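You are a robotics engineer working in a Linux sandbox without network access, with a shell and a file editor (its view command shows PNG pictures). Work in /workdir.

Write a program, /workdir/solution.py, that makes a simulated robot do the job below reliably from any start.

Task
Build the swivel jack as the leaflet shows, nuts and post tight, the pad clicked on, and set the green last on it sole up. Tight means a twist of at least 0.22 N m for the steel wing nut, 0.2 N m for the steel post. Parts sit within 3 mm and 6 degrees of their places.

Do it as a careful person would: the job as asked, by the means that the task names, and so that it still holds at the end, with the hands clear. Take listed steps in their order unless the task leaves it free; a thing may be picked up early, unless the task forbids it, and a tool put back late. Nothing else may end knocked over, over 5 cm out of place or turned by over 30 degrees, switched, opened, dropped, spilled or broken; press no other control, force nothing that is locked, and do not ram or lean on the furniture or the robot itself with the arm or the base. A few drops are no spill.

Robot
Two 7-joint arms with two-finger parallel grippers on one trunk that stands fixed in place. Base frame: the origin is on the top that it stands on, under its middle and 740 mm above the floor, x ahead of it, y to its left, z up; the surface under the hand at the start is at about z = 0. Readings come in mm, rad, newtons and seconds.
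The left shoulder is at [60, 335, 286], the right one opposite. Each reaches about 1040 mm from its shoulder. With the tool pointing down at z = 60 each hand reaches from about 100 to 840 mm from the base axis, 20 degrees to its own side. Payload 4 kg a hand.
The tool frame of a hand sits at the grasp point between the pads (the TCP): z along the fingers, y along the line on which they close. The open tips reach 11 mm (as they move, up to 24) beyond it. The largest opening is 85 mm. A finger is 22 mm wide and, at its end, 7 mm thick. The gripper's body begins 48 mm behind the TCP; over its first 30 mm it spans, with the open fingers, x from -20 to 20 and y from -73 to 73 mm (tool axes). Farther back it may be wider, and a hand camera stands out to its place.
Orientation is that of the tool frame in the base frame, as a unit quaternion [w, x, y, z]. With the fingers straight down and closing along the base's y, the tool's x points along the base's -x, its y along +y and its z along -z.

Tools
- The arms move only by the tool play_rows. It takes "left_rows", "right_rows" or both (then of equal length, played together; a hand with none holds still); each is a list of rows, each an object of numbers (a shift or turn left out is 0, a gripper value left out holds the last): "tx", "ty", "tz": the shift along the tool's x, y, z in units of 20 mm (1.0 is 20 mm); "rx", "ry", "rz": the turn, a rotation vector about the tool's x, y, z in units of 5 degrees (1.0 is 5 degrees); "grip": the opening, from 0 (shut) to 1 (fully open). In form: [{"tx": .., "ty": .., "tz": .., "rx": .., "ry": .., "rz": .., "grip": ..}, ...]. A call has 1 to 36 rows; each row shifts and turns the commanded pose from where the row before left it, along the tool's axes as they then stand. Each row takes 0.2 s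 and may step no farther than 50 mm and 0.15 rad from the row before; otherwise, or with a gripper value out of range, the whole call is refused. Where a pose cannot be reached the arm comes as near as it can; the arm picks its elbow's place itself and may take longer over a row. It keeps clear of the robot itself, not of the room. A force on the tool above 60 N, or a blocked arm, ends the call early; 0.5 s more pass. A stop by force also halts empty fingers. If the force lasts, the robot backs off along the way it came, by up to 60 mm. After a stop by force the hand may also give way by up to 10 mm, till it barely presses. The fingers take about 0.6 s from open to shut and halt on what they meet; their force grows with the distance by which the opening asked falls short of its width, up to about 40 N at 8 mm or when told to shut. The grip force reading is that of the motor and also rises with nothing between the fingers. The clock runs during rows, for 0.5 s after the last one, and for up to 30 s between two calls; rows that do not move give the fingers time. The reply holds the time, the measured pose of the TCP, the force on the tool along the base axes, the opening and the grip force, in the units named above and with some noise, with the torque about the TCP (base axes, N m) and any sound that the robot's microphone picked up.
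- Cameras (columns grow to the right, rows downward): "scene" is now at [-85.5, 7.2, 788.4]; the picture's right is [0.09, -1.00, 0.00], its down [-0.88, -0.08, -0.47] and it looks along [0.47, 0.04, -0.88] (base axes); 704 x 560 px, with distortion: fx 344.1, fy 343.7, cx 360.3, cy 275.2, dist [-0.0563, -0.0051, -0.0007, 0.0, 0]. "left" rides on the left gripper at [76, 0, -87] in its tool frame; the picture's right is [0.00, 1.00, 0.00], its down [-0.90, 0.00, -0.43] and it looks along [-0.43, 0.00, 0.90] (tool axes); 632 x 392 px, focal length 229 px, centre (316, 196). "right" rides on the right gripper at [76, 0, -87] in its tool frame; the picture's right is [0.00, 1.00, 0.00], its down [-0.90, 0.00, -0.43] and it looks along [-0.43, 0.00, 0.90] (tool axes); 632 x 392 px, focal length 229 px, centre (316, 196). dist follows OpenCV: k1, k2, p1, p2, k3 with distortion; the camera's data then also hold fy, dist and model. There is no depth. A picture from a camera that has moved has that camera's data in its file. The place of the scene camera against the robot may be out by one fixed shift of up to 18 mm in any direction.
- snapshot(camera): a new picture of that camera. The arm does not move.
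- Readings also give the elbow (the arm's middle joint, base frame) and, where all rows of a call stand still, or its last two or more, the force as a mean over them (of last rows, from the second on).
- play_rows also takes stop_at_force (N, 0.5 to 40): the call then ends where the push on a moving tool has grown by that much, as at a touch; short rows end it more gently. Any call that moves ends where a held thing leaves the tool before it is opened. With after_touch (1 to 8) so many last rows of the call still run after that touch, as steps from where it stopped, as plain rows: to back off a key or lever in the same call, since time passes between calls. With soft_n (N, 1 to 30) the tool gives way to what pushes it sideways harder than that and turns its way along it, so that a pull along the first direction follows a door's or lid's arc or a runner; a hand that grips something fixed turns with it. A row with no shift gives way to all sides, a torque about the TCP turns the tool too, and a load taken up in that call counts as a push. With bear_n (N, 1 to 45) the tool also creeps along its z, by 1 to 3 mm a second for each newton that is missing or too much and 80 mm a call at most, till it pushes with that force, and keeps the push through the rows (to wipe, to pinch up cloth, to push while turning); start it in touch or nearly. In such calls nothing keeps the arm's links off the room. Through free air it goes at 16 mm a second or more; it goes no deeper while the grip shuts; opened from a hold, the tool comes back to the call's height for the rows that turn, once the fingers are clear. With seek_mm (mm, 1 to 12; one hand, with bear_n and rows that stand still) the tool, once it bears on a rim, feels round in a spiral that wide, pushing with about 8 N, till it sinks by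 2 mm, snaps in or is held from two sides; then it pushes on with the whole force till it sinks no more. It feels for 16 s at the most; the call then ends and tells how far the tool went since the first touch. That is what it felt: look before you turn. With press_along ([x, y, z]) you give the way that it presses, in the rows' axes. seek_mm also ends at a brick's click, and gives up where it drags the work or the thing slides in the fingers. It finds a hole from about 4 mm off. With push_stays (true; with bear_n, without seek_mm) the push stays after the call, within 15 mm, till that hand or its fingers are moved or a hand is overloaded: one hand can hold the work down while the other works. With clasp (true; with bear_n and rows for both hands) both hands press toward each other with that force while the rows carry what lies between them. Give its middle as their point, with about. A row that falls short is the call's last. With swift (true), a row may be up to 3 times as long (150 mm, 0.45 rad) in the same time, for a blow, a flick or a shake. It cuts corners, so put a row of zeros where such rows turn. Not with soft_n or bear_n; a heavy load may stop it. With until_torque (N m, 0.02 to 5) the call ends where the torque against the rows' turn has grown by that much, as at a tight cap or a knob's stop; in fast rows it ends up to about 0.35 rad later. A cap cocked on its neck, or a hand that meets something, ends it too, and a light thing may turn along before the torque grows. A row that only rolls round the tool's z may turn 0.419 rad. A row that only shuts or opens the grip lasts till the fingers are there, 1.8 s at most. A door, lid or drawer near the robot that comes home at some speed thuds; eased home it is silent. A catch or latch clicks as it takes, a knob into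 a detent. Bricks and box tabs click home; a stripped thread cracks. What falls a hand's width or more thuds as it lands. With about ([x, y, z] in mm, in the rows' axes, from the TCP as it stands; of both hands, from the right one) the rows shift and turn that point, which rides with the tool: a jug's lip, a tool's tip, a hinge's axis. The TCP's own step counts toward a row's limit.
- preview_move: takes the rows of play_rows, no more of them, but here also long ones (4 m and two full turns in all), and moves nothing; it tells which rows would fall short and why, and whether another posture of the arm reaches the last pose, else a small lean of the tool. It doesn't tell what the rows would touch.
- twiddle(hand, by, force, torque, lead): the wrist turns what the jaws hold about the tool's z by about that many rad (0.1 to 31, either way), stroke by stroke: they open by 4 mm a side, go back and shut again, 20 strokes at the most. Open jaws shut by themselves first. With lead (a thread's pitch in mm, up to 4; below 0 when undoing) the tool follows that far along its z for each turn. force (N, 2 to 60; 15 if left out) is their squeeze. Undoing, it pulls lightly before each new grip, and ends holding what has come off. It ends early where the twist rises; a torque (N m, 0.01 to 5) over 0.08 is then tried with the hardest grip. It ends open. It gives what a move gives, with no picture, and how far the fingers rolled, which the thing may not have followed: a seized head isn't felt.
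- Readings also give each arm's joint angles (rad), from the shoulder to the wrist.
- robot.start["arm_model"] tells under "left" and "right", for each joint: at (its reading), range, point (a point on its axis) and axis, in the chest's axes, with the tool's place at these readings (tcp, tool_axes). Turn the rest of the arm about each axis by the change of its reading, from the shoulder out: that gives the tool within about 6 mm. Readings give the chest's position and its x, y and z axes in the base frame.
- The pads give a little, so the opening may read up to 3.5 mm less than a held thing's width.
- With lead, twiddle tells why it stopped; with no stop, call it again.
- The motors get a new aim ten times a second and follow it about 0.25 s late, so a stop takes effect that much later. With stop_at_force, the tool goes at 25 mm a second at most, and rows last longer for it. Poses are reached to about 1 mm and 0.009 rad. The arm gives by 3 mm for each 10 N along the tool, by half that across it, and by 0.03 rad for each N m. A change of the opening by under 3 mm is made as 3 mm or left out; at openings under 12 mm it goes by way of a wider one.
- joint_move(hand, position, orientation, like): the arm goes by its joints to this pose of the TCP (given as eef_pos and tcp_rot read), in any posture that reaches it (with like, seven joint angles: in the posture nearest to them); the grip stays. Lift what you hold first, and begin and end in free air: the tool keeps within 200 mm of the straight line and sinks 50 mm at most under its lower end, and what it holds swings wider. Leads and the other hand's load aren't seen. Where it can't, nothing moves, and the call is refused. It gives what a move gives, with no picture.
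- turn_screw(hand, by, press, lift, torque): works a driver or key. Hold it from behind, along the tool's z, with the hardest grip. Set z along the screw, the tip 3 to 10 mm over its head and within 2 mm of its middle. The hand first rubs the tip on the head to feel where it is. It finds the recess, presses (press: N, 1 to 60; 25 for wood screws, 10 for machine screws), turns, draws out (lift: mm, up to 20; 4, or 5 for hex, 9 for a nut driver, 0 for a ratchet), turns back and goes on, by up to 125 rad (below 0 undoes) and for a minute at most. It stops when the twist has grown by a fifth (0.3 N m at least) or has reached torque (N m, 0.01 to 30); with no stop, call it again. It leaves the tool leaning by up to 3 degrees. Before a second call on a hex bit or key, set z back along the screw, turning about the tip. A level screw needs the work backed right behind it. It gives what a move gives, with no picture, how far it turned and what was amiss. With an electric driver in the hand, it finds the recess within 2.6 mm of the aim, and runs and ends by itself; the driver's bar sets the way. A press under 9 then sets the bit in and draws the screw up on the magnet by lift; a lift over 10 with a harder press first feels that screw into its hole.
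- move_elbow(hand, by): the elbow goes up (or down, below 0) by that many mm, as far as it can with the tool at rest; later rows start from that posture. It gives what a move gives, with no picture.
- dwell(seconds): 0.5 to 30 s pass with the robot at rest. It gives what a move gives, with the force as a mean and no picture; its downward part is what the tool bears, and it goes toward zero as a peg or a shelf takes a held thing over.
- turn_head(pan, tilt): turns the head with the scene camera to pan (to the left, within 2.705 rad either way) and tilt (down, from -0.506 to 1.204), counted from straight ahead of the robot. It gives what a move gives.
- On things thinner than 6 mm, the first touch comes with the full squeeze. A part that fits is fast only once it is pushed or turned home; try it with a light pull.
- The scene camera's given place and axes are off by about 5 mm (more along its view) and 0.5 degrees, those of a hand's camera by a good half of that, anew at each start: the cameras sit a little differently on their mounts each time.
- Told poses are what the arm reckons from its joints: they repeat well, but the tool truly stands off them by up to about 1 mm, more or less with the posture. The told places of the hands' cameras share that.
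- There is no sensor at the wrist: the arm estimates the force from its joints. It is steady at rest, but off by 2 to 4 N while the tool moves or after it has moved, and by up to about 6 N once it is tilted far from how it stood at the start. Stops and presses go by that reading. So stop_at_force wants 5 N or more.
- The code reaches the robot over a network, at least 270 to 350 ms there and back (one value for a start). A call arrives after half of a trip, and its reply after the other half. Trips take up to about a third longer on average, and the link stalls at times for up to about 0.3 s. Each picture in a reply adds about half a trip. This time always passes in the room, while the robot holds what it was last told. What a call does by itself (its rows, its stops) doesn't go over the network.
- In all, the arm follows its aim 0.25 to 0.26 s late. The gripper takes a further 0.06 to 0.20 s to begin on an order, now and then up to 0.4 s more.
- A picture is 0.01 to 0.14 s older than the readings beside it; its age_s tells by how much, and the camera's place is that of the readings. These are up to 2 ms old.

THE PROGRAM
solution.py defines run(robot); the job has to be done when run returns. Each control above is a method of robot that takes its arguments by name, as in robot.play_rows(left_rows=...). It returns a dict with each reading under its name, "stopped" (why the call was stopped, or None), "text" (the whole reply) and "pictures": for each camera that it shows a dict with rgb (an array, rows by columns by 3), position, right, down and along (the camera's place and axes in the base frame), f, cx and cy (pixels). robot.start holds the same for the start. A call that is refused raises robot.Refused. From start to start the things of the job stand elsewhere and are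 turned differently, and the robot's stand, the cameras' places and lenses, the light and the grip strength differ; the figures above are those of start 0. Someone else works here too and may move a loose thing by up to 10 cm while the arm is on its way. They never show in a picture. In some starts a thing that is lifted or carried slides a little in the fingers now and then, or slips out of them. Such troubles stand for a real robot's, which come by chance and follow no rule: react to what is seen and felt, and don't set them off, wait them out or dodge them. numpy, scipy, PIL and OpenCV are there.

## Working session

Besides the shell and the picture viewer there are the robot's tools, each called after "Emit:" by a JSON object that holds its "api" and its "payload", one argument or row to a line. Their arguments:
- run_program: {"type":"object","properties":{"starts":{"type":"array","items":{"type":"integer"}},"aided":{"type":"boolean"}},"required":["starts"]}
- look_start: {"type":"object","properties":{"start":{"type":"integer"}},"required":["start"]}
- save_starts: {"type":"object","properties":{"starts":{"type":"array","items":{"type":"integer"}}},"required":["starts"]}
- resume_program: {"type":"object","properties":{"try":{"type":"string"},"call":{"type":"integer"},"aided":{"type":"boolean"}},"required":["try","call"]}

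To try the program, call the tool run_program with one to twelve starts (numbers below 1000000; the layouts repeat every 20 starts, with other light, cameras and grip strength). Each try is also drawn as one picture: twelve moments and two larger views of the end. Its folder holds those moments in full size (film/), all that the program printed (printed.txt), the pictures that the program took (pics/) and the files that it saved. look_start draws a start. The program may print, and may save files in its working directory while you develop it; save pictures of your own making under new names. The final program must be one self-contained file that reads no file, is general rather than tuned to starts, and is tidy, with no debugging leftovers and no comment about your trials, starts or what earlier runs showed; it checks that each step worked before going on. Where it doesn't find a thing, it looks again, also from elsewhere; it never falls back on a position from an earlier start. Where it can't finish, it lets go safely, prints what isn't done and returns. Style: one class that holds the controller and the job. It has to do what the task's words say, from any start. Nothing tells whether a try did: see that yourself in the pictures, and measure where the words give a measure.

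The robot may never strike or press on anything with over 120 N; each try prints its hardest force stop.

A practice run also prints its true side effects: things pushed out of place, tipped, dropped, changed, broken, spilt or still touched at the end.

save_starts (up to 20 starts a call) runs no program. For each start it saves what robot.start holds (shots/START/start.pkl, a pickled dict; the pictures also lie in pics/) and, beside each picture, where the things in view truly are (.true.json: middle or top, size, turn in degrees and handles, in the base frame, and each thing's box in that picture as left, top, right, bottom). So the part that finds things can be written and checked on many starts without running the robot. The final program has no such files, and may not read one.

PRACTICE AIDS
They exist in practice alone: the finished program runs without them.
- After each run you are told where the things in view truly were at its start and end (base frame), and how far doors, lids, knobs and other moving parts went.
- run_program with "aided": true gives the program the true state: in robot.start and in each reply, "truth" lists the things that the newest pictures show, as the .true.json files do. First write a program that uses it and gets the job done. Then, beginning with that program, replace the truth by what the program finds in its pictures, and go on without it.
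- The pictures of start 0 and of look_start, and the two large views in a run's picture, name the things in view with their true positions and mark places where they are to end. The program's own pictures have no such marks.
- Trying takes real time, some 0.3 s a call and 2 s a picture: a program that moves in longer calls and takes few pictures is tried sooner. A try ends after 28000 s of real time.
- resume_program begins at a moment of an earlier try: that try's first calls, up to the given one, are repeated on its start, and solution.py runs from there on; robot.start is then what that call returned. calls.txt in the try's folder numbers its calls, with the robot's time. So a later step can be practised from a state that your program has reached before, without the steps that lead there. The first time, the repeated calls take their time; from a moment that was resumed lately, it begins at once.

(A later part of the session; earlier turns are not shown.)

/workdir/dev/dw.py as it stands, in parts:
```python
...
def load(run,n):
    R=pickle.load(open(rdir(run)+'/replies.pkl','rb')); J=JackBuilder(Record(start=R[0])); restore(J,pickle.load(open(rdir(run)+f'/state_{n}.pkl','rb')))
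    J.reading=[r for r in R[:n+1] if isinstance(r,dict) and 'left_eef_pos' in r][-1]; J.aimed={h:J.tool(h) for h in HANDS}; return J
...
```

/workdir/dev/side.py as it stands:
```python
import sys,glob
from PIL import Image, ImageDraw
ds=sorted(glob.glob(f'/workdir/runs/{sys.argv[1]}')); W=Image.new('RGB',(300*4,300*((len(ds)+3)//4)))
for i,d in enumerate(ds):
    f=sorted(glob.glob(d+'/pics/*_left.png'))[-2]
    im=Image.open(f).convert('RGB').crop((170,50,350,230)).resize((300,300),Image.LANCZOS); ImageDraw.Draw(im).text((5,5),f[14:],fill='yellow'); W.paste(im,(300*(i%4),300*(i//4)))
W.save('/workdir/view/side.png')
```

```bash
cd /workdir; cp solution.py final_052.py; python3 dev/side.py '052_*'; ls runs/052_start265 runs/052_start265/film | head -40; ls runs/052_start265/pics | wc -l; cat runs/052_start265/printed.txt; tail -30 runs/052_start265/calls.txt | cut -c1-200
```

```text
runs/052_start265:
calls.txt
film
film.png
pics
printed.txt
solution.py

runs/052_start265/film:
00_0s.png
01_52s.png
02_116s.png
03_188s.png
04_262s.png
05_410s.png
06_571s.png
07_839s.png
08_1009s.png
09_1271s.png
10_1494s.png
11_1829s.png
320
Stopped because the wing nut could not be picked up. Not fitted: last, swivel arm, saddle, pad, index pin, bearing ring, spacer, brass pin, collar, sleeve, post, wing nut.
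703 1737.7 s preview_move
704 1741.2 s play_rows
705 1741.6 s snapshot
706 1742.2 s preview_move
707 1744.0 s play_rows
708 1744.4 s snapshot
709 1745.0 s preview_move
710 1747.7 s play_rows
711 1748.0 s snapshot
712 1748.6 s preview_move
713 1752.7 s play_rows
714 1753.1 s snapshot
715 1753.7 s preview_move
716 1757.3 s play_rows
717 1757.7 s snapshot
718 1758.3 s preview_move
719 1761.8 s play_rows
720 1762.2 s snapshot
721 1792.7 s preview_move
722 1798.2 s play_rows
723 1798.6 s preview_move
724 1801.6 s play_rows
725 1808.0 s joint_move
726 1808.8 s preview_move
727 1815.8 s play_rows
728 1819.0 s play_rows
729 1820.5 s play_rows
730 1822.8 s play_rows
731 1823.4 s preview_move
732 1829.0 s play_rows
```

View /workdir/view/side.png

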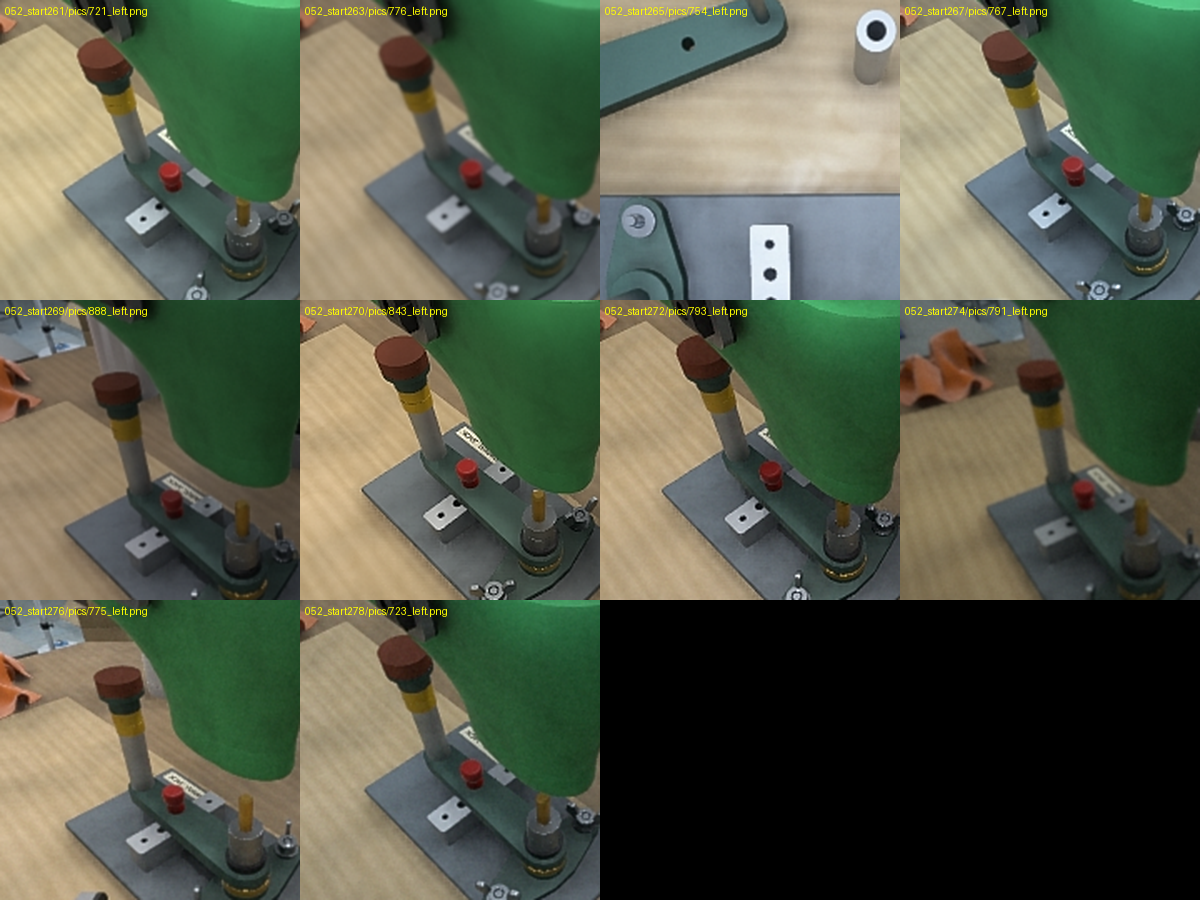

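View /workdir/runs/052_start265/film.png

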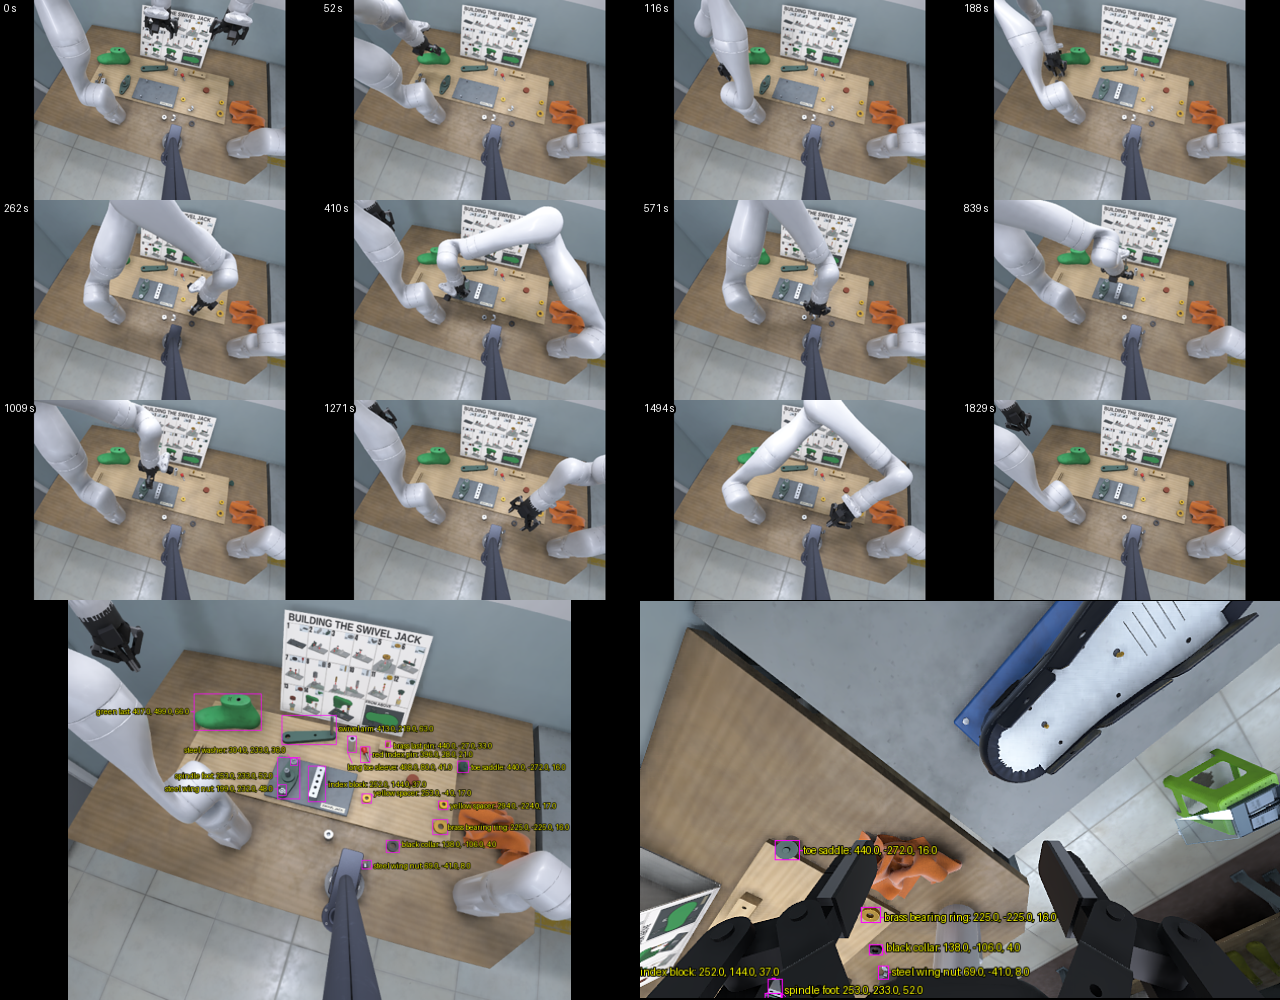

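```bash
cd /workdir; awk '$2>470 && $2<680' runs/052_start265/calls.txt | awk '{printf "%s:%s:%s ", $1,$2,substr($4,1,4)}'; echo; ls runs/052_start265/pics | grep png | tr '\n' ' '; cat $(ls runs/052_start265/pics/*.json | sed -n 60p)
```

```text
230:475.4:play 231:479.8:play 232:481.6:play 233:481.9:prev 234:493.2:play 235:498.4:play 236:500.4:play 237:500.7:prev 238:511.2:play 239:516.4:play 240:519.5:move 241:521.5:play 242:521.8:prev 243:524.0:play 244:525.3:play 245:526.6:play 246:527.7:play 247:529.2:play 248:529.5:snap 249:539.4:prev 250:545.5:play 251:545.9:snap 252:558.5:prev 253:562.6:play 254:563.7:play 255:566.0:move 256:566.4:prev 257:571.3:play 258:574.6:play 259:576.1:play 260:578.6:play 261:579.1:prev 262:583.9:play 263:584.3:prev 264:587.2:play 265:593.6:join 266:594.1:prev 267:600.2:play 268:601.3:play 269:601.6:snap 270:609.5:prev 271:613.7:play 272:614.1:prev 273:616.8:play 274:617.2:snap 275:617.8:prev 276:621.7:play 277:622.1:snap 278:622.7:prev 279:624.8:play 280:625.1:snap 281:625.7:prev 282:628.1:play 283:628.5:snap 284:629.1:prev 285:632.9:play 286:633.3:snap 287:633.9:prev 288:638.4:play 289:638.8:snap 290:639.4:prev 291:642.5:play 292:642.9:snap 293:646.1:move 294:646.5:prev 295:650.8:play 296:653.3:move 297:653.7:prev 298:658.1:play 299:658.5:snap 300:659.2:prev 301:661.9:play 302:662.2:snap 303:662.9:prev 304:665.6:play 305:666.0:snap 306:666.6:prev 307:668.9:play 308:669.3:snap 309:669.9:prev 310:673.6:play 311:674.0:snap 312:674.6:prev 313:678.6:play 314:679.0:snap 315:679.6:prev 
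000_left.png 000_right.png 000_scene.png 007_right.png 010_right.png 014_right.png 017_right.png 021_right.png 024_right.png 028_right.png 037_left.png 040_left.png 044_left.png 048_left.png 051_left.png 055_left.png 059_left.png 064_left.png 069_left.png 085_left.png 091_left.png 095_left.png 099_left.png 104_left.png 110_left.png 113_left.png 118_left.png 122_left.png 135_left.png 138_left.png 143_left.png 148_left.png 153_left.png 156_left.png 160_left.png 165_left.png 169_left.png 177_left.png 181_left.png 199_right.png 203_right.png 208_right.png 213_right.png 216_right.png 219_right.png 288_right.png 292_right.png 311_right.png 317_left.png 320_left.png 323_left.png 326_left.png 329_left.png 333_left.png 336_left.png 343_right.png 346_right.png 349_right.png 353_right.png 356_right.png 359_right.png 362_right.png 380_right.png 383_right.png 394_left.png 397_left.png 400_left.png 403_left.png 406_left.png 410_left.png 413_left.png 418_right.png 421_right.png 424_right.png 427_right.png 430_right.png 433_right.png 436_right.png 440_right.png 456_right.png 459_right.png 465_left.png 468_left.png 471_left.png 474_left.png 477_left.png 481_left.png 484_left.png 489_right.png 492_right.png 495_right.png 498_right.png 501_right.png 504_right.png 507_right.png 517_right.png 520_right.png 532_left.png 535_left.png 538_left.png 541_left.png 544_left.png 547_left.png 550_left.png 555_right.png 559_right.png 562_right.png 565_right.png 568_right.png 571_right.png 574_right.png 577_right.png 587_right.png 592_left.png 595_left.png 598_left.png 601_left.png 604_left.png 607_left.png 610_left.png 616_right.png 619_right.png 622_right.png 625_right.png 628_right.png 631_right.png 634_right.png 649_right.png 652_right.png 667_left.png 670_left.png 673_left.png 676_left.png 679_left.png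 682_left.png 686_left.png 692_right.png 695_right.png 698_right.png 701_right.png 704_right.png 708_right.png 711_right.png 714_right.png 717_right.png 734_right.png 739_left.png 742_left.png 745_left.png 748_left.png 751_left.png 754_left.png 757_left.png 763_right.png 766_right.png 769_right.png 773_right.png 776_right.png 779_right.png 782_right.png {"position": [251.6, 124.8, 261.9], "right": [0.996, -0.0894, -0.0009], "down": [-0.0889, -0.9913, 0.0971], "along": [-0.0095, -0.0966, -0.9953], "f": 229.3, "cx": 316.0, "cy": 196.0, "age_s": 0.108}
```

```bash
cd /workdir; cat > /tmp/v.py <<'E'
import json,glob,numpy as np
from PIL import Image,ImageDraw
d='runs/052_start265/pics/'
tiles=[]
for f in sorted(glob.glob(d+'*.png')):
    n=int(f.split('/')[-1][:3])
    if n>470 or n<140: continue
    c=json.load(open(f[:-4]+'.json'))
    def pr(p):
        v=np.array(p)-c['position']; z=v@c['along']
        return (c['cx']+c['f']*(v@c['right'])/z,c['cy']+c['f']*(v@c['down'])/z,z)
    a,b=pr((132,22,9)),pr((69,-41,8))
    if any(0<u<632 and 0<v<340 and 0<z<330 for u,v,z in (a,b)):
        im=Image.open(f).convert('RGB'); D=ImageDraw.Draw(im)
        for (u,v,z),col in ((a,'red'),(b,'blue')):
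            if z>0: D.ellipse((u-25,v-25,u+25,v+25),outline=col)
        D.text((4,4),f.split('/')[-1],fill='yellow'); tiles.append(im)
print(len(tiles))
tiles=tiles[:9]
S=Image.new('RGB',(632*3,392*3))
for i,t in enumerate(tiles): S.paste(t,(632*(i%3),392*(i//3)))
S.resize((1580,980)).save('view/f265.png')
E
python3 /tmp/v.py; grep -n "def " src/h_job.py
```

```text
32
1:    def survey(self):
27:    def look_around(self, hand, aside=0):
38:    def take_stock(self, views):
48:    def known(self, name):
52:    def search(self, name):
54:        def all_round(points):
78:    def loose(self, name):
94:    def knows(self, thing):
97:    def forget(self, thing):
103:    def confirm(self, thing, view):
123:    def review(self, view, target):
139:    def tell_sides(self, hand, thing, view):
156:    def aliases(self, thing):
172:    def grips(self, thing, place):
203:    def shun(self, hand, T):
206:    def wariness(self, hand, T):
212:    def fits_at(self, hand, T, opening, others, rises=(0, 12, 30, 55)):
216:    def landing(self, hand, thing, place, grip, width, start):
234:    def plans(self, thing, place):
261:    def hover(self, hand, T, least):
266:    def rehearsed(self, plan, place):
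273:    def approach(self, thing, place):
```

View /workdir/view/f265.png

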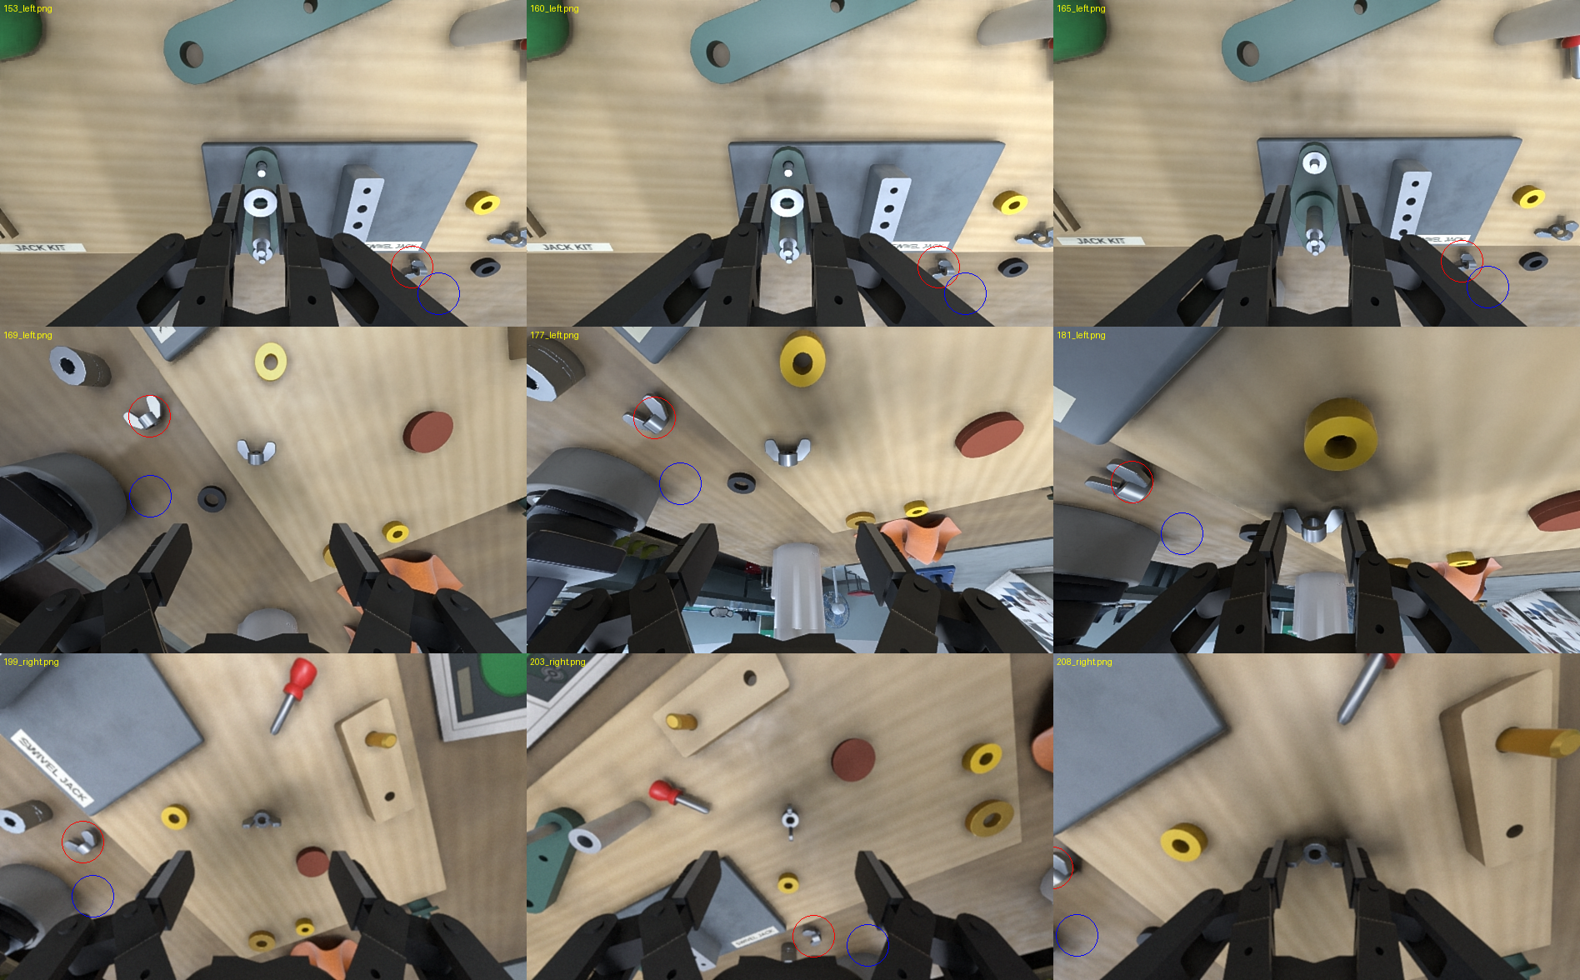

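```bash
cd /workdir; sed -i 's/n>470 or n<140/n>470 or n<215/; s/tiles\[:9\]/tiles[:6]/; s/392\*3/392*2/; s/(1580,980)/(1700,703)/' /tmp/v.py; python3 /tmp/v.py; sed -n 48,275p src/h_job.py
```

```text
22
    def known(self, name):
        found = [thing for thing in self.things if thing.name == name and not thing.built]
        return max(found, key=lambda thing: thing.score, default=None)

    def search(self, name):
        """Looks for such a part where one was lost, then all over, and closely at whatever is a little like it."""
        def all_round(points):
            return list(product(points, (FROM_ABOVE, FROM_BEFORE, FROM_BEHIND)))

        views, hints, jack = [], self.lost[name][:2], apply(self.bed.T, (30, 0, 10))
        grid = [apply(self.bed.T, (x, y, 0)) for x in (300, 100, -120, -330, 480, -500) for y in (170, 20, -140)]
        if hints:
            grid.sort(key=lambda spot: np.linalg.norm(spot - hints[0]))
        spots = all_round([*hints, jack, jack]) + [(spot, FROM_ABOVE) for spot in grid]
        while spots and not self.known(name):
            spot, leans = spots.pop(0)
            hand, yaws = "left" if spot[1] > 150 else "right", np.roll([225, 135, 180], -len(views) - len(views) // 3)
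            self.make_way(hand)
            view = self.look_at(hand, spot, [*yaws, 265, 95], 230 + KINDS[name].radius, leans)
            if view:
                mark_plates(view, self.steady())
                views.append(view)
                self.spot(self.missing(), views[-3:])
                for score, _, T in self.candidates([name], [view], self.obstacles())[:1]:
                    at, view.promise = apply(T, KINDS[name].middle), score
                    if score > KINDS[name].least / 2 and all(np.linalg.norm(at - hint) > 70 for hint in hints):
                        hints.append(at)
                        spots = all_round([at]) + spots
        return views

    def loose(self, name):
        """A loose part of that name. If none is seen clearly, whatever is most like it is laid on the open board."""
        for _ in range(4):
            views = self.search(name)
            if self.known(name):
                return self.known(name)
            for chosen in (views[:9], sorted(views, key=lambda view: view.promise)[-1:]):
                if self.lost[name] and not self.known(name):
                    self.spot([name], chosen, 0.3)
            doubtful = self.known(name)
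            if doubtful is None:
                break
            self.shift(doubtful)
            self.forget(doubtful)
        raise RuntimeError(f"the {name} was not found")

    def knows(self, thing):
        return any(thing is other for other in self.things)

    def forget(self, thing):
        """Strikes the thing off the known ones, and notes where to begin the search for it."""
        self.things = [other for other in self.things if other is not thing]
        at = np.r_[apply(thing.T, thing.shape.middle)[:2], 15]
        self.lost[thing.name] = [at, *(spot for spot in self.lost[thing.name] if np.linalg.norm(spot - at) > 70)]

    def confirm(self, thing, view):
        """Measures a loose thing again with a new view. False if it is no longer there."""
        shape, others, views = thing.shape, self.obstacles(thing), [view, *thing.views[:2]]
        T = fit(shape, thing.T, [view], (3, 3, 0.5, 1, 1, 5), (6, 4, 3, 2), others)
        score, T = self.measure(shape, T, views, others)
        if score < 0.3:
            score, T = self.measure(shape, T, views, others, True)
        fresh = self.likeness(shape, T, [view], others)
        if fresh < 0.35 and shape.radius < 40:  # it may have rolled since the earlier views
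            pixel = project(view, apply(T, shape.body))[0]
            for start in self.guesses(shape, view, evidence_of(view, shape.colour, others), pixel):
                rival, place = self.measure(shape, start, [view], others)
                if rival > max(1.35 * fresh, shape.least):
                    score, fresh, T, views = rival, rival / 1.35, place, [view]
        outlined = edge_support(shape, T, [view], others) > 0.27 and shows_colour(shape, T, view)
        if fresh < 0.7 * shape.least and not outlined:
            return False
        thing.T, thing.score, thing.views = T, max(score, 0.01), views
        return True

    def review(self, view, target):
        """Checks the target and the loose things around it in a new view, and finds again those that have moved.

        A bystander that is neither confirmed nor found elsewhere stays an obstacle, with a score of 0.
        """
        mark_plates(view, self.steady())
        around = [thing for thing in self.things if not thing.built and thing.hand is None and thing is not target
                  and gap(thing.T, target.T)[0] < 110 + thing.shape.radius
                  and unhidden(view, apply(thing.T, thing.shape.skin[::7]), self.obstacles(thing)).mean() > 0.8]
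        for thing in around:
            if not self.confirm(thing, view):
                thing.score = 0.0
        if not self.confirm(target, view):
            self.forget(target)
        self.spot(self.missing(), [view])

    def tell_sides(self, hand, thing, view):
        """Turns the thing's pose round if its holes show that it lies the other way."""
        shape, T = thing.shape, thing.T
        middle, yaw = apply(T, shape.middle), heading(T[:3, 2])
        if not shape.period and abs(T[2, 2]) < 0.5:
            start = self.aimed[hand]
            view = self.look_at(hand, middle, [yaw + turn for turn in (0, 180, 30, -30, 150, 210)], 170, (25, -55))
            self.travel(hand, start)
        if view:
            twin = self.settled(shape, twisted(T, 0, T[:3, :3] @ shape.twin, middle))
            fits = [[fit(shape, S @ pose((0, y, 0)), [view], (2, 2, 0.5, 1, 1, 3), (4, 3, 2)) for y in (0, -4, 4)]
                    for S in (T, twin)]
            own, other = (max(edge_support(shape, S, [view], (), True) for S in poses) for poses in fits)
            thing.T = twin if other > 1.2 * own else T

    # ------------------------------------------------------------ choosing a grip

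    def aliases(self, thing):
        """The poses that describe the thing for a grip: a round one with its x downhill, a lying nut on both wings."""
        shape, poses = thing.shape, [thing.T]
        if shape.reversible:
            poses.append(thing.T @ pose(2 * shape.middle * UP, UPSIDE_DOWN))
            poses = [T for T in poses if T[2, 2] > -0.3]
        if not shape.period and tilt_of(poses[0]) > 175:
            return [poses[0] @ spin(yaw) for yaw in range(0, 360, 30)]
        if not shape.period:
            return [T @ spin(heading(-T[2, :3]) if tilt_of(T) > 1 else -heading(T[:3, 0])) for T in poses]
        if thing.name == "wing nut" and tilt_of(thing.T) > 60:
            T, rim = thing.T, pose((0, -8.2, 9.8))
            T = shifted(T, 8 * T[2, 0] * T[:3, 0] * (1, 1, 0)) @ spin(heading(T[2, :3]) - 90)
            return [T @ rim @ pose(turn=(max(0, 119 - tilt_of(T)), 0, 0)) @ inverse(rim)]
        return poses

    def grips(self, thing, place):
        """Ways to hold the thing clear of its floor and its seat, as (cost, its pose, the tool in its frame, width)."""
        shape, seat = thing.shape, place.seats()[0]
        bottom = apply(seat, shape.corners)[:, 2].min() - place.drop
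        holds = [(hold, bottom + 2) for hold in shape.holds]
        holds += [(hold, bottom - 4) for hold in shape.edge_holds if place.fix == self.set_down]
        for T, (hold, under) in product(self.aliases(thing), holds):
            line, later, tip = T @ hold.frame, seat @ hold.frame, finger_tip(hold.width)
            lying, thin = 60 < tilt_of(line) < 150, hold.length < 5
            tips = box((-11, 11), np.outer((-1, 1), (hold.width / 2, hold.width / 2 + 15)).ravel(), (tip,))
            for yaw, lean, offset in product(range(0, 360, hold.step), LEANS, (0, 6, -6) if thin else (0, 5, -5)):
                grip = pointing_down(yaw, lean) @ pose((offset, 0, (15 if lying else hold.depth) - tip))
                slant, seat_slant = slant_of(line @ grip), slant_of(later @ grip)
                if slant > (hold.slant if lying else 57) or seat_slant > place.slant or offset and (lying or not lean):
                    continue
                if lying:  # the fingers' lowest corner goes under the middle of the line
                    corner = apply(grip, tips[apply(line @ grip, tips)[:, 2].argmin()])
                    grip = shifted(grip, -corner[2] * min(1, slant / 30) * UP)
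                for where, floor in ((later, under), (line, None)):
                    points = apply(where @ grip, tips)
                    floor = self.floor_under(shape, points, 1) + 1 - 0.7 * thin if floor is None else floor
                    way = unit(where[2, :3] - where[2, :3] @ grip[:3, 1] * grip[:3, 1])
                    grip = shifted(grip, way * max(0, *floor - points[:, 2]) / max(0.3, where[2, :3] @ way))
                along = apply(inverse(grip), np.outer(np.linspace(-0.5, 0.5, 21), hold.length * UP))
                held = ((np.abs(along[:, 0]) < 10) & (along[:, 2] < tip)).mean() * hold.length
                if held > 2.2:
                    cost = (seat_slant / 30) ** 2 + (slant / 40) ** 2 + 5 / held + abs(offset) / 25
                    cost += 3 * thin / max(0.5, tip - along[10, 2])
                    cost += 6 * abs((line @ grip)[2, 1]) * lying + 2 * (hold is not shape.holds[0])
                    yield cost, T, hold.frame @ grip, hold.width

    def shun(self, hand, T):
        self.shunned.append((hand, T))

    def wariness(self, hand, T):
        """A cost for poses like those at which this hand has failed before, or with the wrist where it was then."""
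        return sum(1.2 * (np.array(gap(T, failed)) < (25, 20)).all()
                   + 0.7 * (np.linalg.norm(wrist_of(T) - wrist_of(failed)) < 40)
                   for other, failed in self.shunned if other == hand)

    def fits_at(self, hand, T, opening, others, rises=(0, 12, 30, 55)):
        """Whether the open hand comes down to T without touching anything."""
        return all(clearance(hand_shape(opening), drawn_up(T, rise), others, 3) > 0.6 for rise in rises)

    def landing(self, hand, thing, place, grip, width, start):
        """The best of the place's seats for this grip, as (cost, the thing's pose there), or None."""
        options, others = [], self.obstacles(thing)
        for seat, yaw in product(place.seats(), range(0, 360, place.keyed or 15)):
            seat = pose(seat[:3, 3], (spin(yaw) @ seat)[:3, :3])
            T = shifted(seat @ grip, place.drop * UP)
            cost = strain_at(hand, T, shifted(T, (place.entry + 40) * UP), *rolled(T, place.sweep, 120))
            cost += abs(winding(hand, T) - place.sweep / 2) / 30 if place.sweep else overwound(hand, T)
            cost += abs(unwound(hand, start, T)) / 200
            options += [(cost + self.wariness(hand, T), seat, T)] * int(cost < 5)
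        for cost, seat, T in sorted(options, key=lambda option: option[0]):
            if self.fits_at(hand, T, width + 7, others) and clearance(
                    thing.shape, shifted(seat, (place.entry + 2) * UP), others, 3) > -1 and all(
                    clearance(hand_shape(width), shifted(S, 30 * UP), self.fixtures[:1], 30) > 18
                    for S in (T, *rolled(T, place.sweep, 45))):
                return cost, seat
        return None

    def plans(self, thing, place):
        """Grips with which one hand can both take the thing and put it in its place, the best first."""
        options, others, landings, ready = [], self.obstacles(thing), {}, []
        for (cost, T, grip, width), hand in product(self.grips(thing, place), HANDS):
            at = T @ grip
            cost += abs(unwound(hand, self.tool(hand), at)) / 200 + gap(self.tool(hand), at)[0] / 500
            options.append((cost + overwound(hand, at) + crosswise(hand, at), hand, T, grip, width))
        for cost, hand, T, grip, width in sorted(options, key=lambda option: option[0]):
            while ready and ready[0].cost < cost + 0.3:
                yield ready.pop(0)
            at = T @ grip
            cost += strain_at(hand, at, shifted(at, 60 * UP)) + self.wariness(hand, at)
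            key = hand, *(grip if place.keyed else grip[2]).round(2).ravel()
            if cost == np.inf or landings.get(key, True) is None:
                continue
            spare = next((spare for spare in (18, 11, 6) if self.fits_at(
                hand, at, min(width + spare, FULLY_OPEN), [*others, (thing.shape, T)])), None)
            if spare is not None and self.fits_at(hand, at, width + 2, others, (0.8,)):
                landings[key] = self.landing(hand, thing, place, grip, width, at)
                if landings[key] is not None:
                    ready.append(Record(cost=cost + landings[key][0] + (18 - spare) / 10, hand=hand, at=at, grip=grip,
                                        width=width, opening=width + spare, seat=landings[key][1]))
                    ready.sort(key=lambda plan: plan.cost)
        yield from ready

    # ------------------------------------------------------------ picking up and putting in

    def hover(self, hand, T, least):
        """T raised by at least that much, and until the hand is well clear of everything."""
        poses = [shifted(T, rise * UP) for rise in least + np.arange(0, 121, 10)]
        return max(poses, key=lambda T: min(12, round(self.room(hand, T, 13) / 2) * 2))

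    def rehearsed(self, plan, place):
        """Whether the arm, as it now stands, can go on to the grip and from there to the seat."""
        goal = plan.seat @ plan.grip
        over = shifted(goal, (place.entry + 40) * UP)
        return self.in_reach(plan.hand, [self.aimed[plan.hand], plan.at, *course(
            plan.hand, self.aimed[plan.hand], over, over[2, 3], pace=(90, 30)), goal, *rolled(goal, place.sweep, 60)])

    def approach(self, thing, place):
        """Brings a hand over the thing and measures it from there. Returns the plan, or None if there is none."""
        from_above = False
```

View /workdir/view/f265.png

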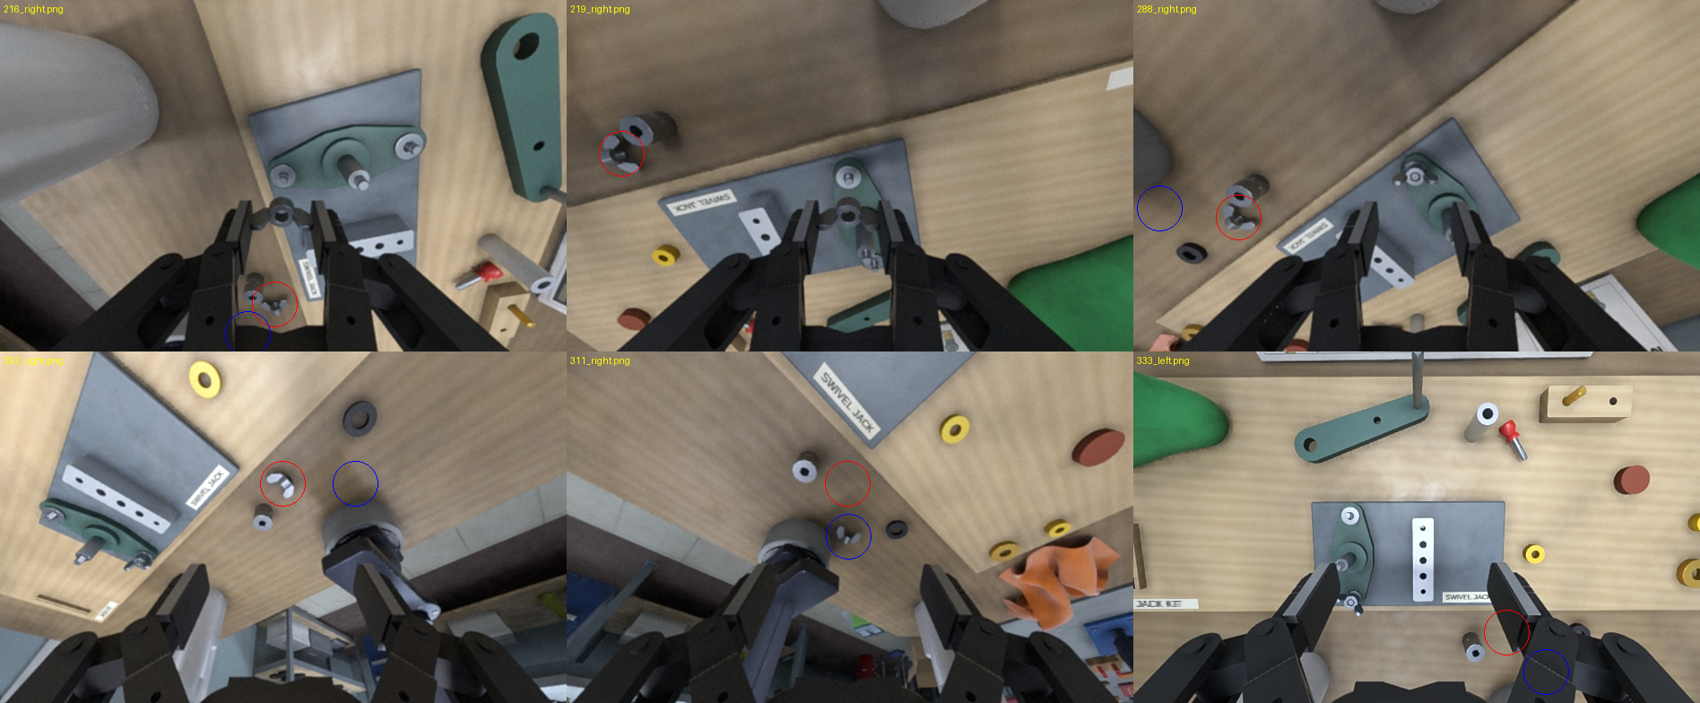

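```bash
cd /workdir; sed -n 273,330p src/h_job.py; sed -n 1,148p src/i_put.py; grep -n "def fetch" -A45 src/i_put.py | tail -50
```

```text
    def approach(self, thing, place):
        """Brings a hand over the thing and measures it from there. Returns the plan, or None if there is none."""
        from_above = False
        for _ in range(8):
            plan = next(self.plans(thing, place), None)
            if plan is None:
                return None
            hand, view = plan.hand, None
            self.make_way(hand)
            if slant_of(plan.at) > 25 and not from_above:
                yaw = yaw_between(pointing_down(0), upright(plan.at))
                view = self.look_at(hand, apply(thing.T, thing.shape.middle), [yaw, yaw + 40, yaw - 40], 190, (0, -15))
            elif self.travel(hand, self.hover(hand, plan.at, 65), [plan.at], FULLY_OPEN):
                view = self.look(hand)
            else:
                self.shun(hand, plan.at)
            from_above = True
            if view is not None:
                self.review(view, thing)
                if not self.knows(thing):
                    return None
                if thing.shape.twin:
                    self.tell_sides(hand, thing, view)
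                if thing.name == "wing nut" and 60 < tilt_of(thing.T) < 110:
                    if not self.press_wings(hand, thing):
                        return None
                    continue
                now = self.tool(hand)
                plan = next((plan for plan in islice(self.plans(thing, place), 6) if plan.hand == hand
                             and gap(plan.at, now)[1] < 13 and np.hypot(*(plan.at - now)[:2, 3]) < 15), None)
                if plan and self.rehearsed(plan, place):
                    plan.pinpointed = place.fine and slant_of(plan.at) < 15
                    if plan.pinpointed:
                        T, share = self.pinpoint(hand, thing.shape, thing.T, view, lambda: self.obstacles(thing))
                        plan.at = shifted(plan.at, (T - thing.T)[:3, 3] - share)
                    return plan
                if plan:
                    self.shun(hand, plan.seat @ plan.grip)
        return None

    def descend(self, hand, goal, opening):
        """Comes straight down to the goal with the fingers at that opening, unless they meet something."""
        start = self.aimed[hand]
        above, near = drawn_up(goal, start[2, 3] - goal[2, 3] - 5), drawn_up(goal, 40)
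        way = between(start, above, 5, 4) + between(above, near, 5) + between(near, goal, 5)
        self.follow(hand, way, opening, stop_at_force=9)

    def press_wings(self, nearest, nut):
        """Tips a wing nut from its hub, on which it would roll over in the grip, onto both of its wings."""
        T = self.aliases(nut)[0]
        outward = unit(T[:3, 2] * (1, 1, 0))
        spot = apply(T, (0, 1.8, 17)) + 11 * outward + finger_tip(22) * UP
        ends = [shifted(pointing_down(heading(outward) + turn), spot) for turn in (0, 180)]
        options = [(hand, end) for hand, end in product(HANDS, ends) if self.fits_at(hand, end, 22, self.obstacles(nut))
                   and strain_at(hand, end, shifted(end, 45 * UP)) < np.inf]
        for hand, end in sorted(options, key=lambda option: (option[0] != nearest, abs(winding(*option)))):
            over, near, touch = (shifted(end, z * UP - 4 * outward) for z in (45, 14, 5))
            self.make_way(hand)
            if self.travel(hand, over, [end], 22):
                self.follow(hand, between(self.aimed[hand], near, 5) + between(near, touch, 2) + between(touch, end, 2),
                            stop_at_force=9)
                self.rise(hand, 40, 10)
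                nut.T, nut.views = T, []
                return True
        return False

    def take(self, thing, plan):
        """Grips the thing as planned, looks how it sits in the fingers and lifts it. False if they do not find it."""
        hand = plan.hand
        self.descend(hand, plan.at, plan.opening)
        if self.height_over(hand, plan.at) < 3:
            slip = apply(inverse(self.tool(hand)), plan.at[:3, 3]) * (1, 0, 1)
            self.set_opening(hand, 0)
            if abs(self.width(hand) + 1 - plan.width) < thing.shape.creep:
                view, tool, planned = self.look(hand), self.tool(hand), shifted(inverse(plan.grip), slip)
                seen = inverse(tool) @ fit(thing.shape, tool @ planned, [view], (1.5, 1, 0.3, 0.2, 1, 0.3),
                                           (6, 4, 3, 2, 2), axes=tool[:3, :3])
                if plan.pinpointed and (np.array(gap(seen, planned)) < (2.5, 4)).all():
                    seen = shifted(planned, (0, (seen - planned)[1, 3], 0))
                thing.grip = plan.grip
                self.note_held(hand, thing, seen, view)
                self.lift(hand, 40)
                return self.holding(hand)
            self.set_opening(hand, plan.opening)
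        self.shun(hand, plan.at)
        self.rise(hand, 60)
        return False

    def note_held(self, hand, thing, in_hand, view):
        thing.hand, thing.in_hand, thing.width, self.held[hand] = hand, in_hand, self.width(hand), thing
        thing.seems = self.seeming(hand, in_hand, view, (5, 4, 3, 2, 2))[1]

    def gripping(self, hand):
        thing = self.held[hand]
        return thing is not None and abs(self.width(hand) - thing.width) < thing.shape.creep

    def holding(self, hand):
        """Whether the hand still holds its thing as it took it. One that has fallen is forgotten, to be found anew."""
        thing = self.held[hand]
        if thing and not self.gripping(hand):
            self.set_opening(hand, 0)
            if self.width(hand) < 2:
                thing.T, thing.hand, self.held[hand] = self.tool(hand) @ thing.in_hand, None, None
                self.forget(thing)
        return self.gripping(hand)

    def carried(self):
        return [(thing.shape, self.tool(hand) @ thing.in_hand) for hand, thing in self.held.items() if thing]

    def seeming(self, hand, start, view, reaches):
        """The edge support and the pose in the hand that best fits the view, if the thing is free to slide."""
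        shape, tool = self.held[hand].shape, self.tool(hand)
        T = fit(shape, tool @ start, [view], (5, 1, 5, 0.2, 8, 0.3), reaches, axes=tool[:3, :3])
        return edge_support(shape, T, [view]), inverse(tool) @ T

    def regard(self, hand, view):
        """Follows the held thing if the view shows that it has slid in the fingers since it was last seen."""
        thing, down = self.held[hand], -self.tool(hand)[2, :3]
        support, seems = self.seeming(hand, thing.seems, view, (3, 2, 2))
        rivals = [self.seeming(hand, shifted(thing.seems, sunk * down), view, (14, 10, 7, 5, 4, 3, 2, 2))
                  for sunk in (0, 10, 20, 30)]
        rival, elsewhere = max(rivals, key=lambda pair: pair[0])
        if rival > 0.05 + 1.2 * support:
            seems = elsewhere
        before, after = (apply(T, thing.shape.corners) for T in (thing.seems, seems))
        if np.linalg.norm(np.cross(unit(before - CAMERA), after - before), axis=1).mean() > 0.9:
            thing.in_hand, thing.seems = seems @ inverse(thing.seems) @ thing.in_hand, seems

    def move_bed(self, T):
        self.bed.T = T
        for thing in self.things:
            if thing.built and thing is not self.bed:
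                thing.T = T @ thing.on_bed

    def refit_bed(self, view):
        """Measures the bed again in a new view. False if it is not there."""
        others = self.obstacles(self.bed) + self.carried()
        level = pose((*self.bed.T[:2, 3], BED_LEVEL), (0, 0, heading(self.bed.T[:3, 0])))
        T = fit(BED, level, [view], (1.5, 1.5, 0.3, 0.01, 0.01, 0.3), (5, 3, 2, 2), others)
        if edge_support(BED, T, [view], others) < 0.3:
            far = fit(BED, level, [view], (15, 15, 0.3, 0.01, 0.01, 10), (24, 18, 12, 8, 5, 3, 2, 2), others)
            T = max((T, far), key=lambda T: edge_support(BED, T, [view], others) - 0.06 * (T is far))
        self.move_bed(T)
        return edge_support(BED, T, [view], others) > 0.2

    def refit(self, view, thing):
        """Measures a built part again where it sits on the bed. The swivel arm swings, a little even when locked."""
        def swung(turns, doubt):
            poses = [twisted(T, 0, turn * UP, apply(self.bed.T, (SPINDLE, 0, 0))) for turn in turns]
            return max([T, *poses], key=lambda S: edge_support(shape, S, [view], others) + doubt * (S is T))

        if thing is self.bed:
            return
        shape, others, T = thing.shape, self.in_front_of(thing), self.bed.T @ thing.on_bed
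        if thing.name == "swivel arm" and edge_support(shape, T, [view], others) < 0.2:
            T = swung(range(-60, 61), 0.08)
        if thing.name in SWINGING:
            T = swung(np.arange(-2.4, 2.5, 0.4), 0.05)
        thing.T = fit(shape, T, [view], (0.4, 0.4, 0.02, 0.01, 0.01, 0.5), (3, 2, 2), others)
        thing.on_bed = inverse(self.bed.T) @ thing.T

    def in_front_of(self, thing):
        return self.carried() + (self.obstacles(thing) if self.knows(thing) else [])

    def find_bed_again(self, hand):
        view = self.look_at(hand, self.bed.T[:3, 3], distance=330)
        T = self.find_bed(view) if view and not self.refit_bed(view) else None
        if T is not None:
            self.move_bed(T @ spin(180 * (gap(T, self.bed.T)[1] > 90)))

    def sight(self, hand, place, goal):
        """Measures the held thing and what it goes onto with the hand's own camera. False if the bed has moved off."""
        view, base = self.look(hand), place.on
        self.regard(hand, view)
        if not self.refit_bed(view):
            self.find_bed_again(hand)
            return False
        self.refit(view, base)
        if place.fine and slant_of(goal) < 15:
            forward = unit(self.tool(hand)[:3, 0] * (1, 1, 0))
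            T, share = self.pinpoint(hand, base.shape, base.T, view, lambda: self.in_front_of(base))
            base.T = shifted(T, -(share @ forward) * forward)
            if self.holding(hand):
                self.regard(hand, self.look(hand))
        return True

    def aim(self, hand, place, seat):
        """Looks at the held thing over its place. Returns the tool's pose that seats it, or None."""
703:    def fetch(self, name, place):
704-        """Picks up a part of that name in a grip that suits the place, by way of the board if no one grip serves."""
705-        stuck, misses = False, 0
706-        for attempt in range(22):
707-            for hand in HANDS:
708-                self.put_down(hand)
709-            if misses == 3:  # another part may have been taken for it
710-                self.take_stock([view for hand in HANDS for view in self.look_around(hand, -3 * attempt)])
711-                misses = 0
712-            thing = self.loose(name)
713-            for target in chain([place], self.resting_places(thing, place)):
714-                plan = self.approach(thing, target)
715-                if plan or not self.knows(thing):
716-                    break
717-            if plan and self.take(thing, plan):
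718-                if target is place:
719-                    return thing, plan
720-                self.deliver(plan.hand, plan.seat, target)
721-                stuck, misses = False, 0
722-            else:
723-                misses += 1
724-                if self.knows(thing) and thing.hand is None:
725-                    if stuck:
726-                        self.shift(thing)
727-                    self.forget(thing)
728-                    stuck = not stuck
729-        raise RuntimeError(f"the {name} could not be picked up")
730-
731-    def fit_part(self, name, place):
732-        """Fetches a part of that name and puts it in its place."""
733-        for _ in range(5):
734-            thing, plan = self.fetch(name, place)
735-            if self.deliver(plan.hand, plan.seat, place) or self.rescue(plan.hand, thing, place):
736-                return thing
737-        raise RuntimeError(f"the {name} could not be put in its place")
738-
```

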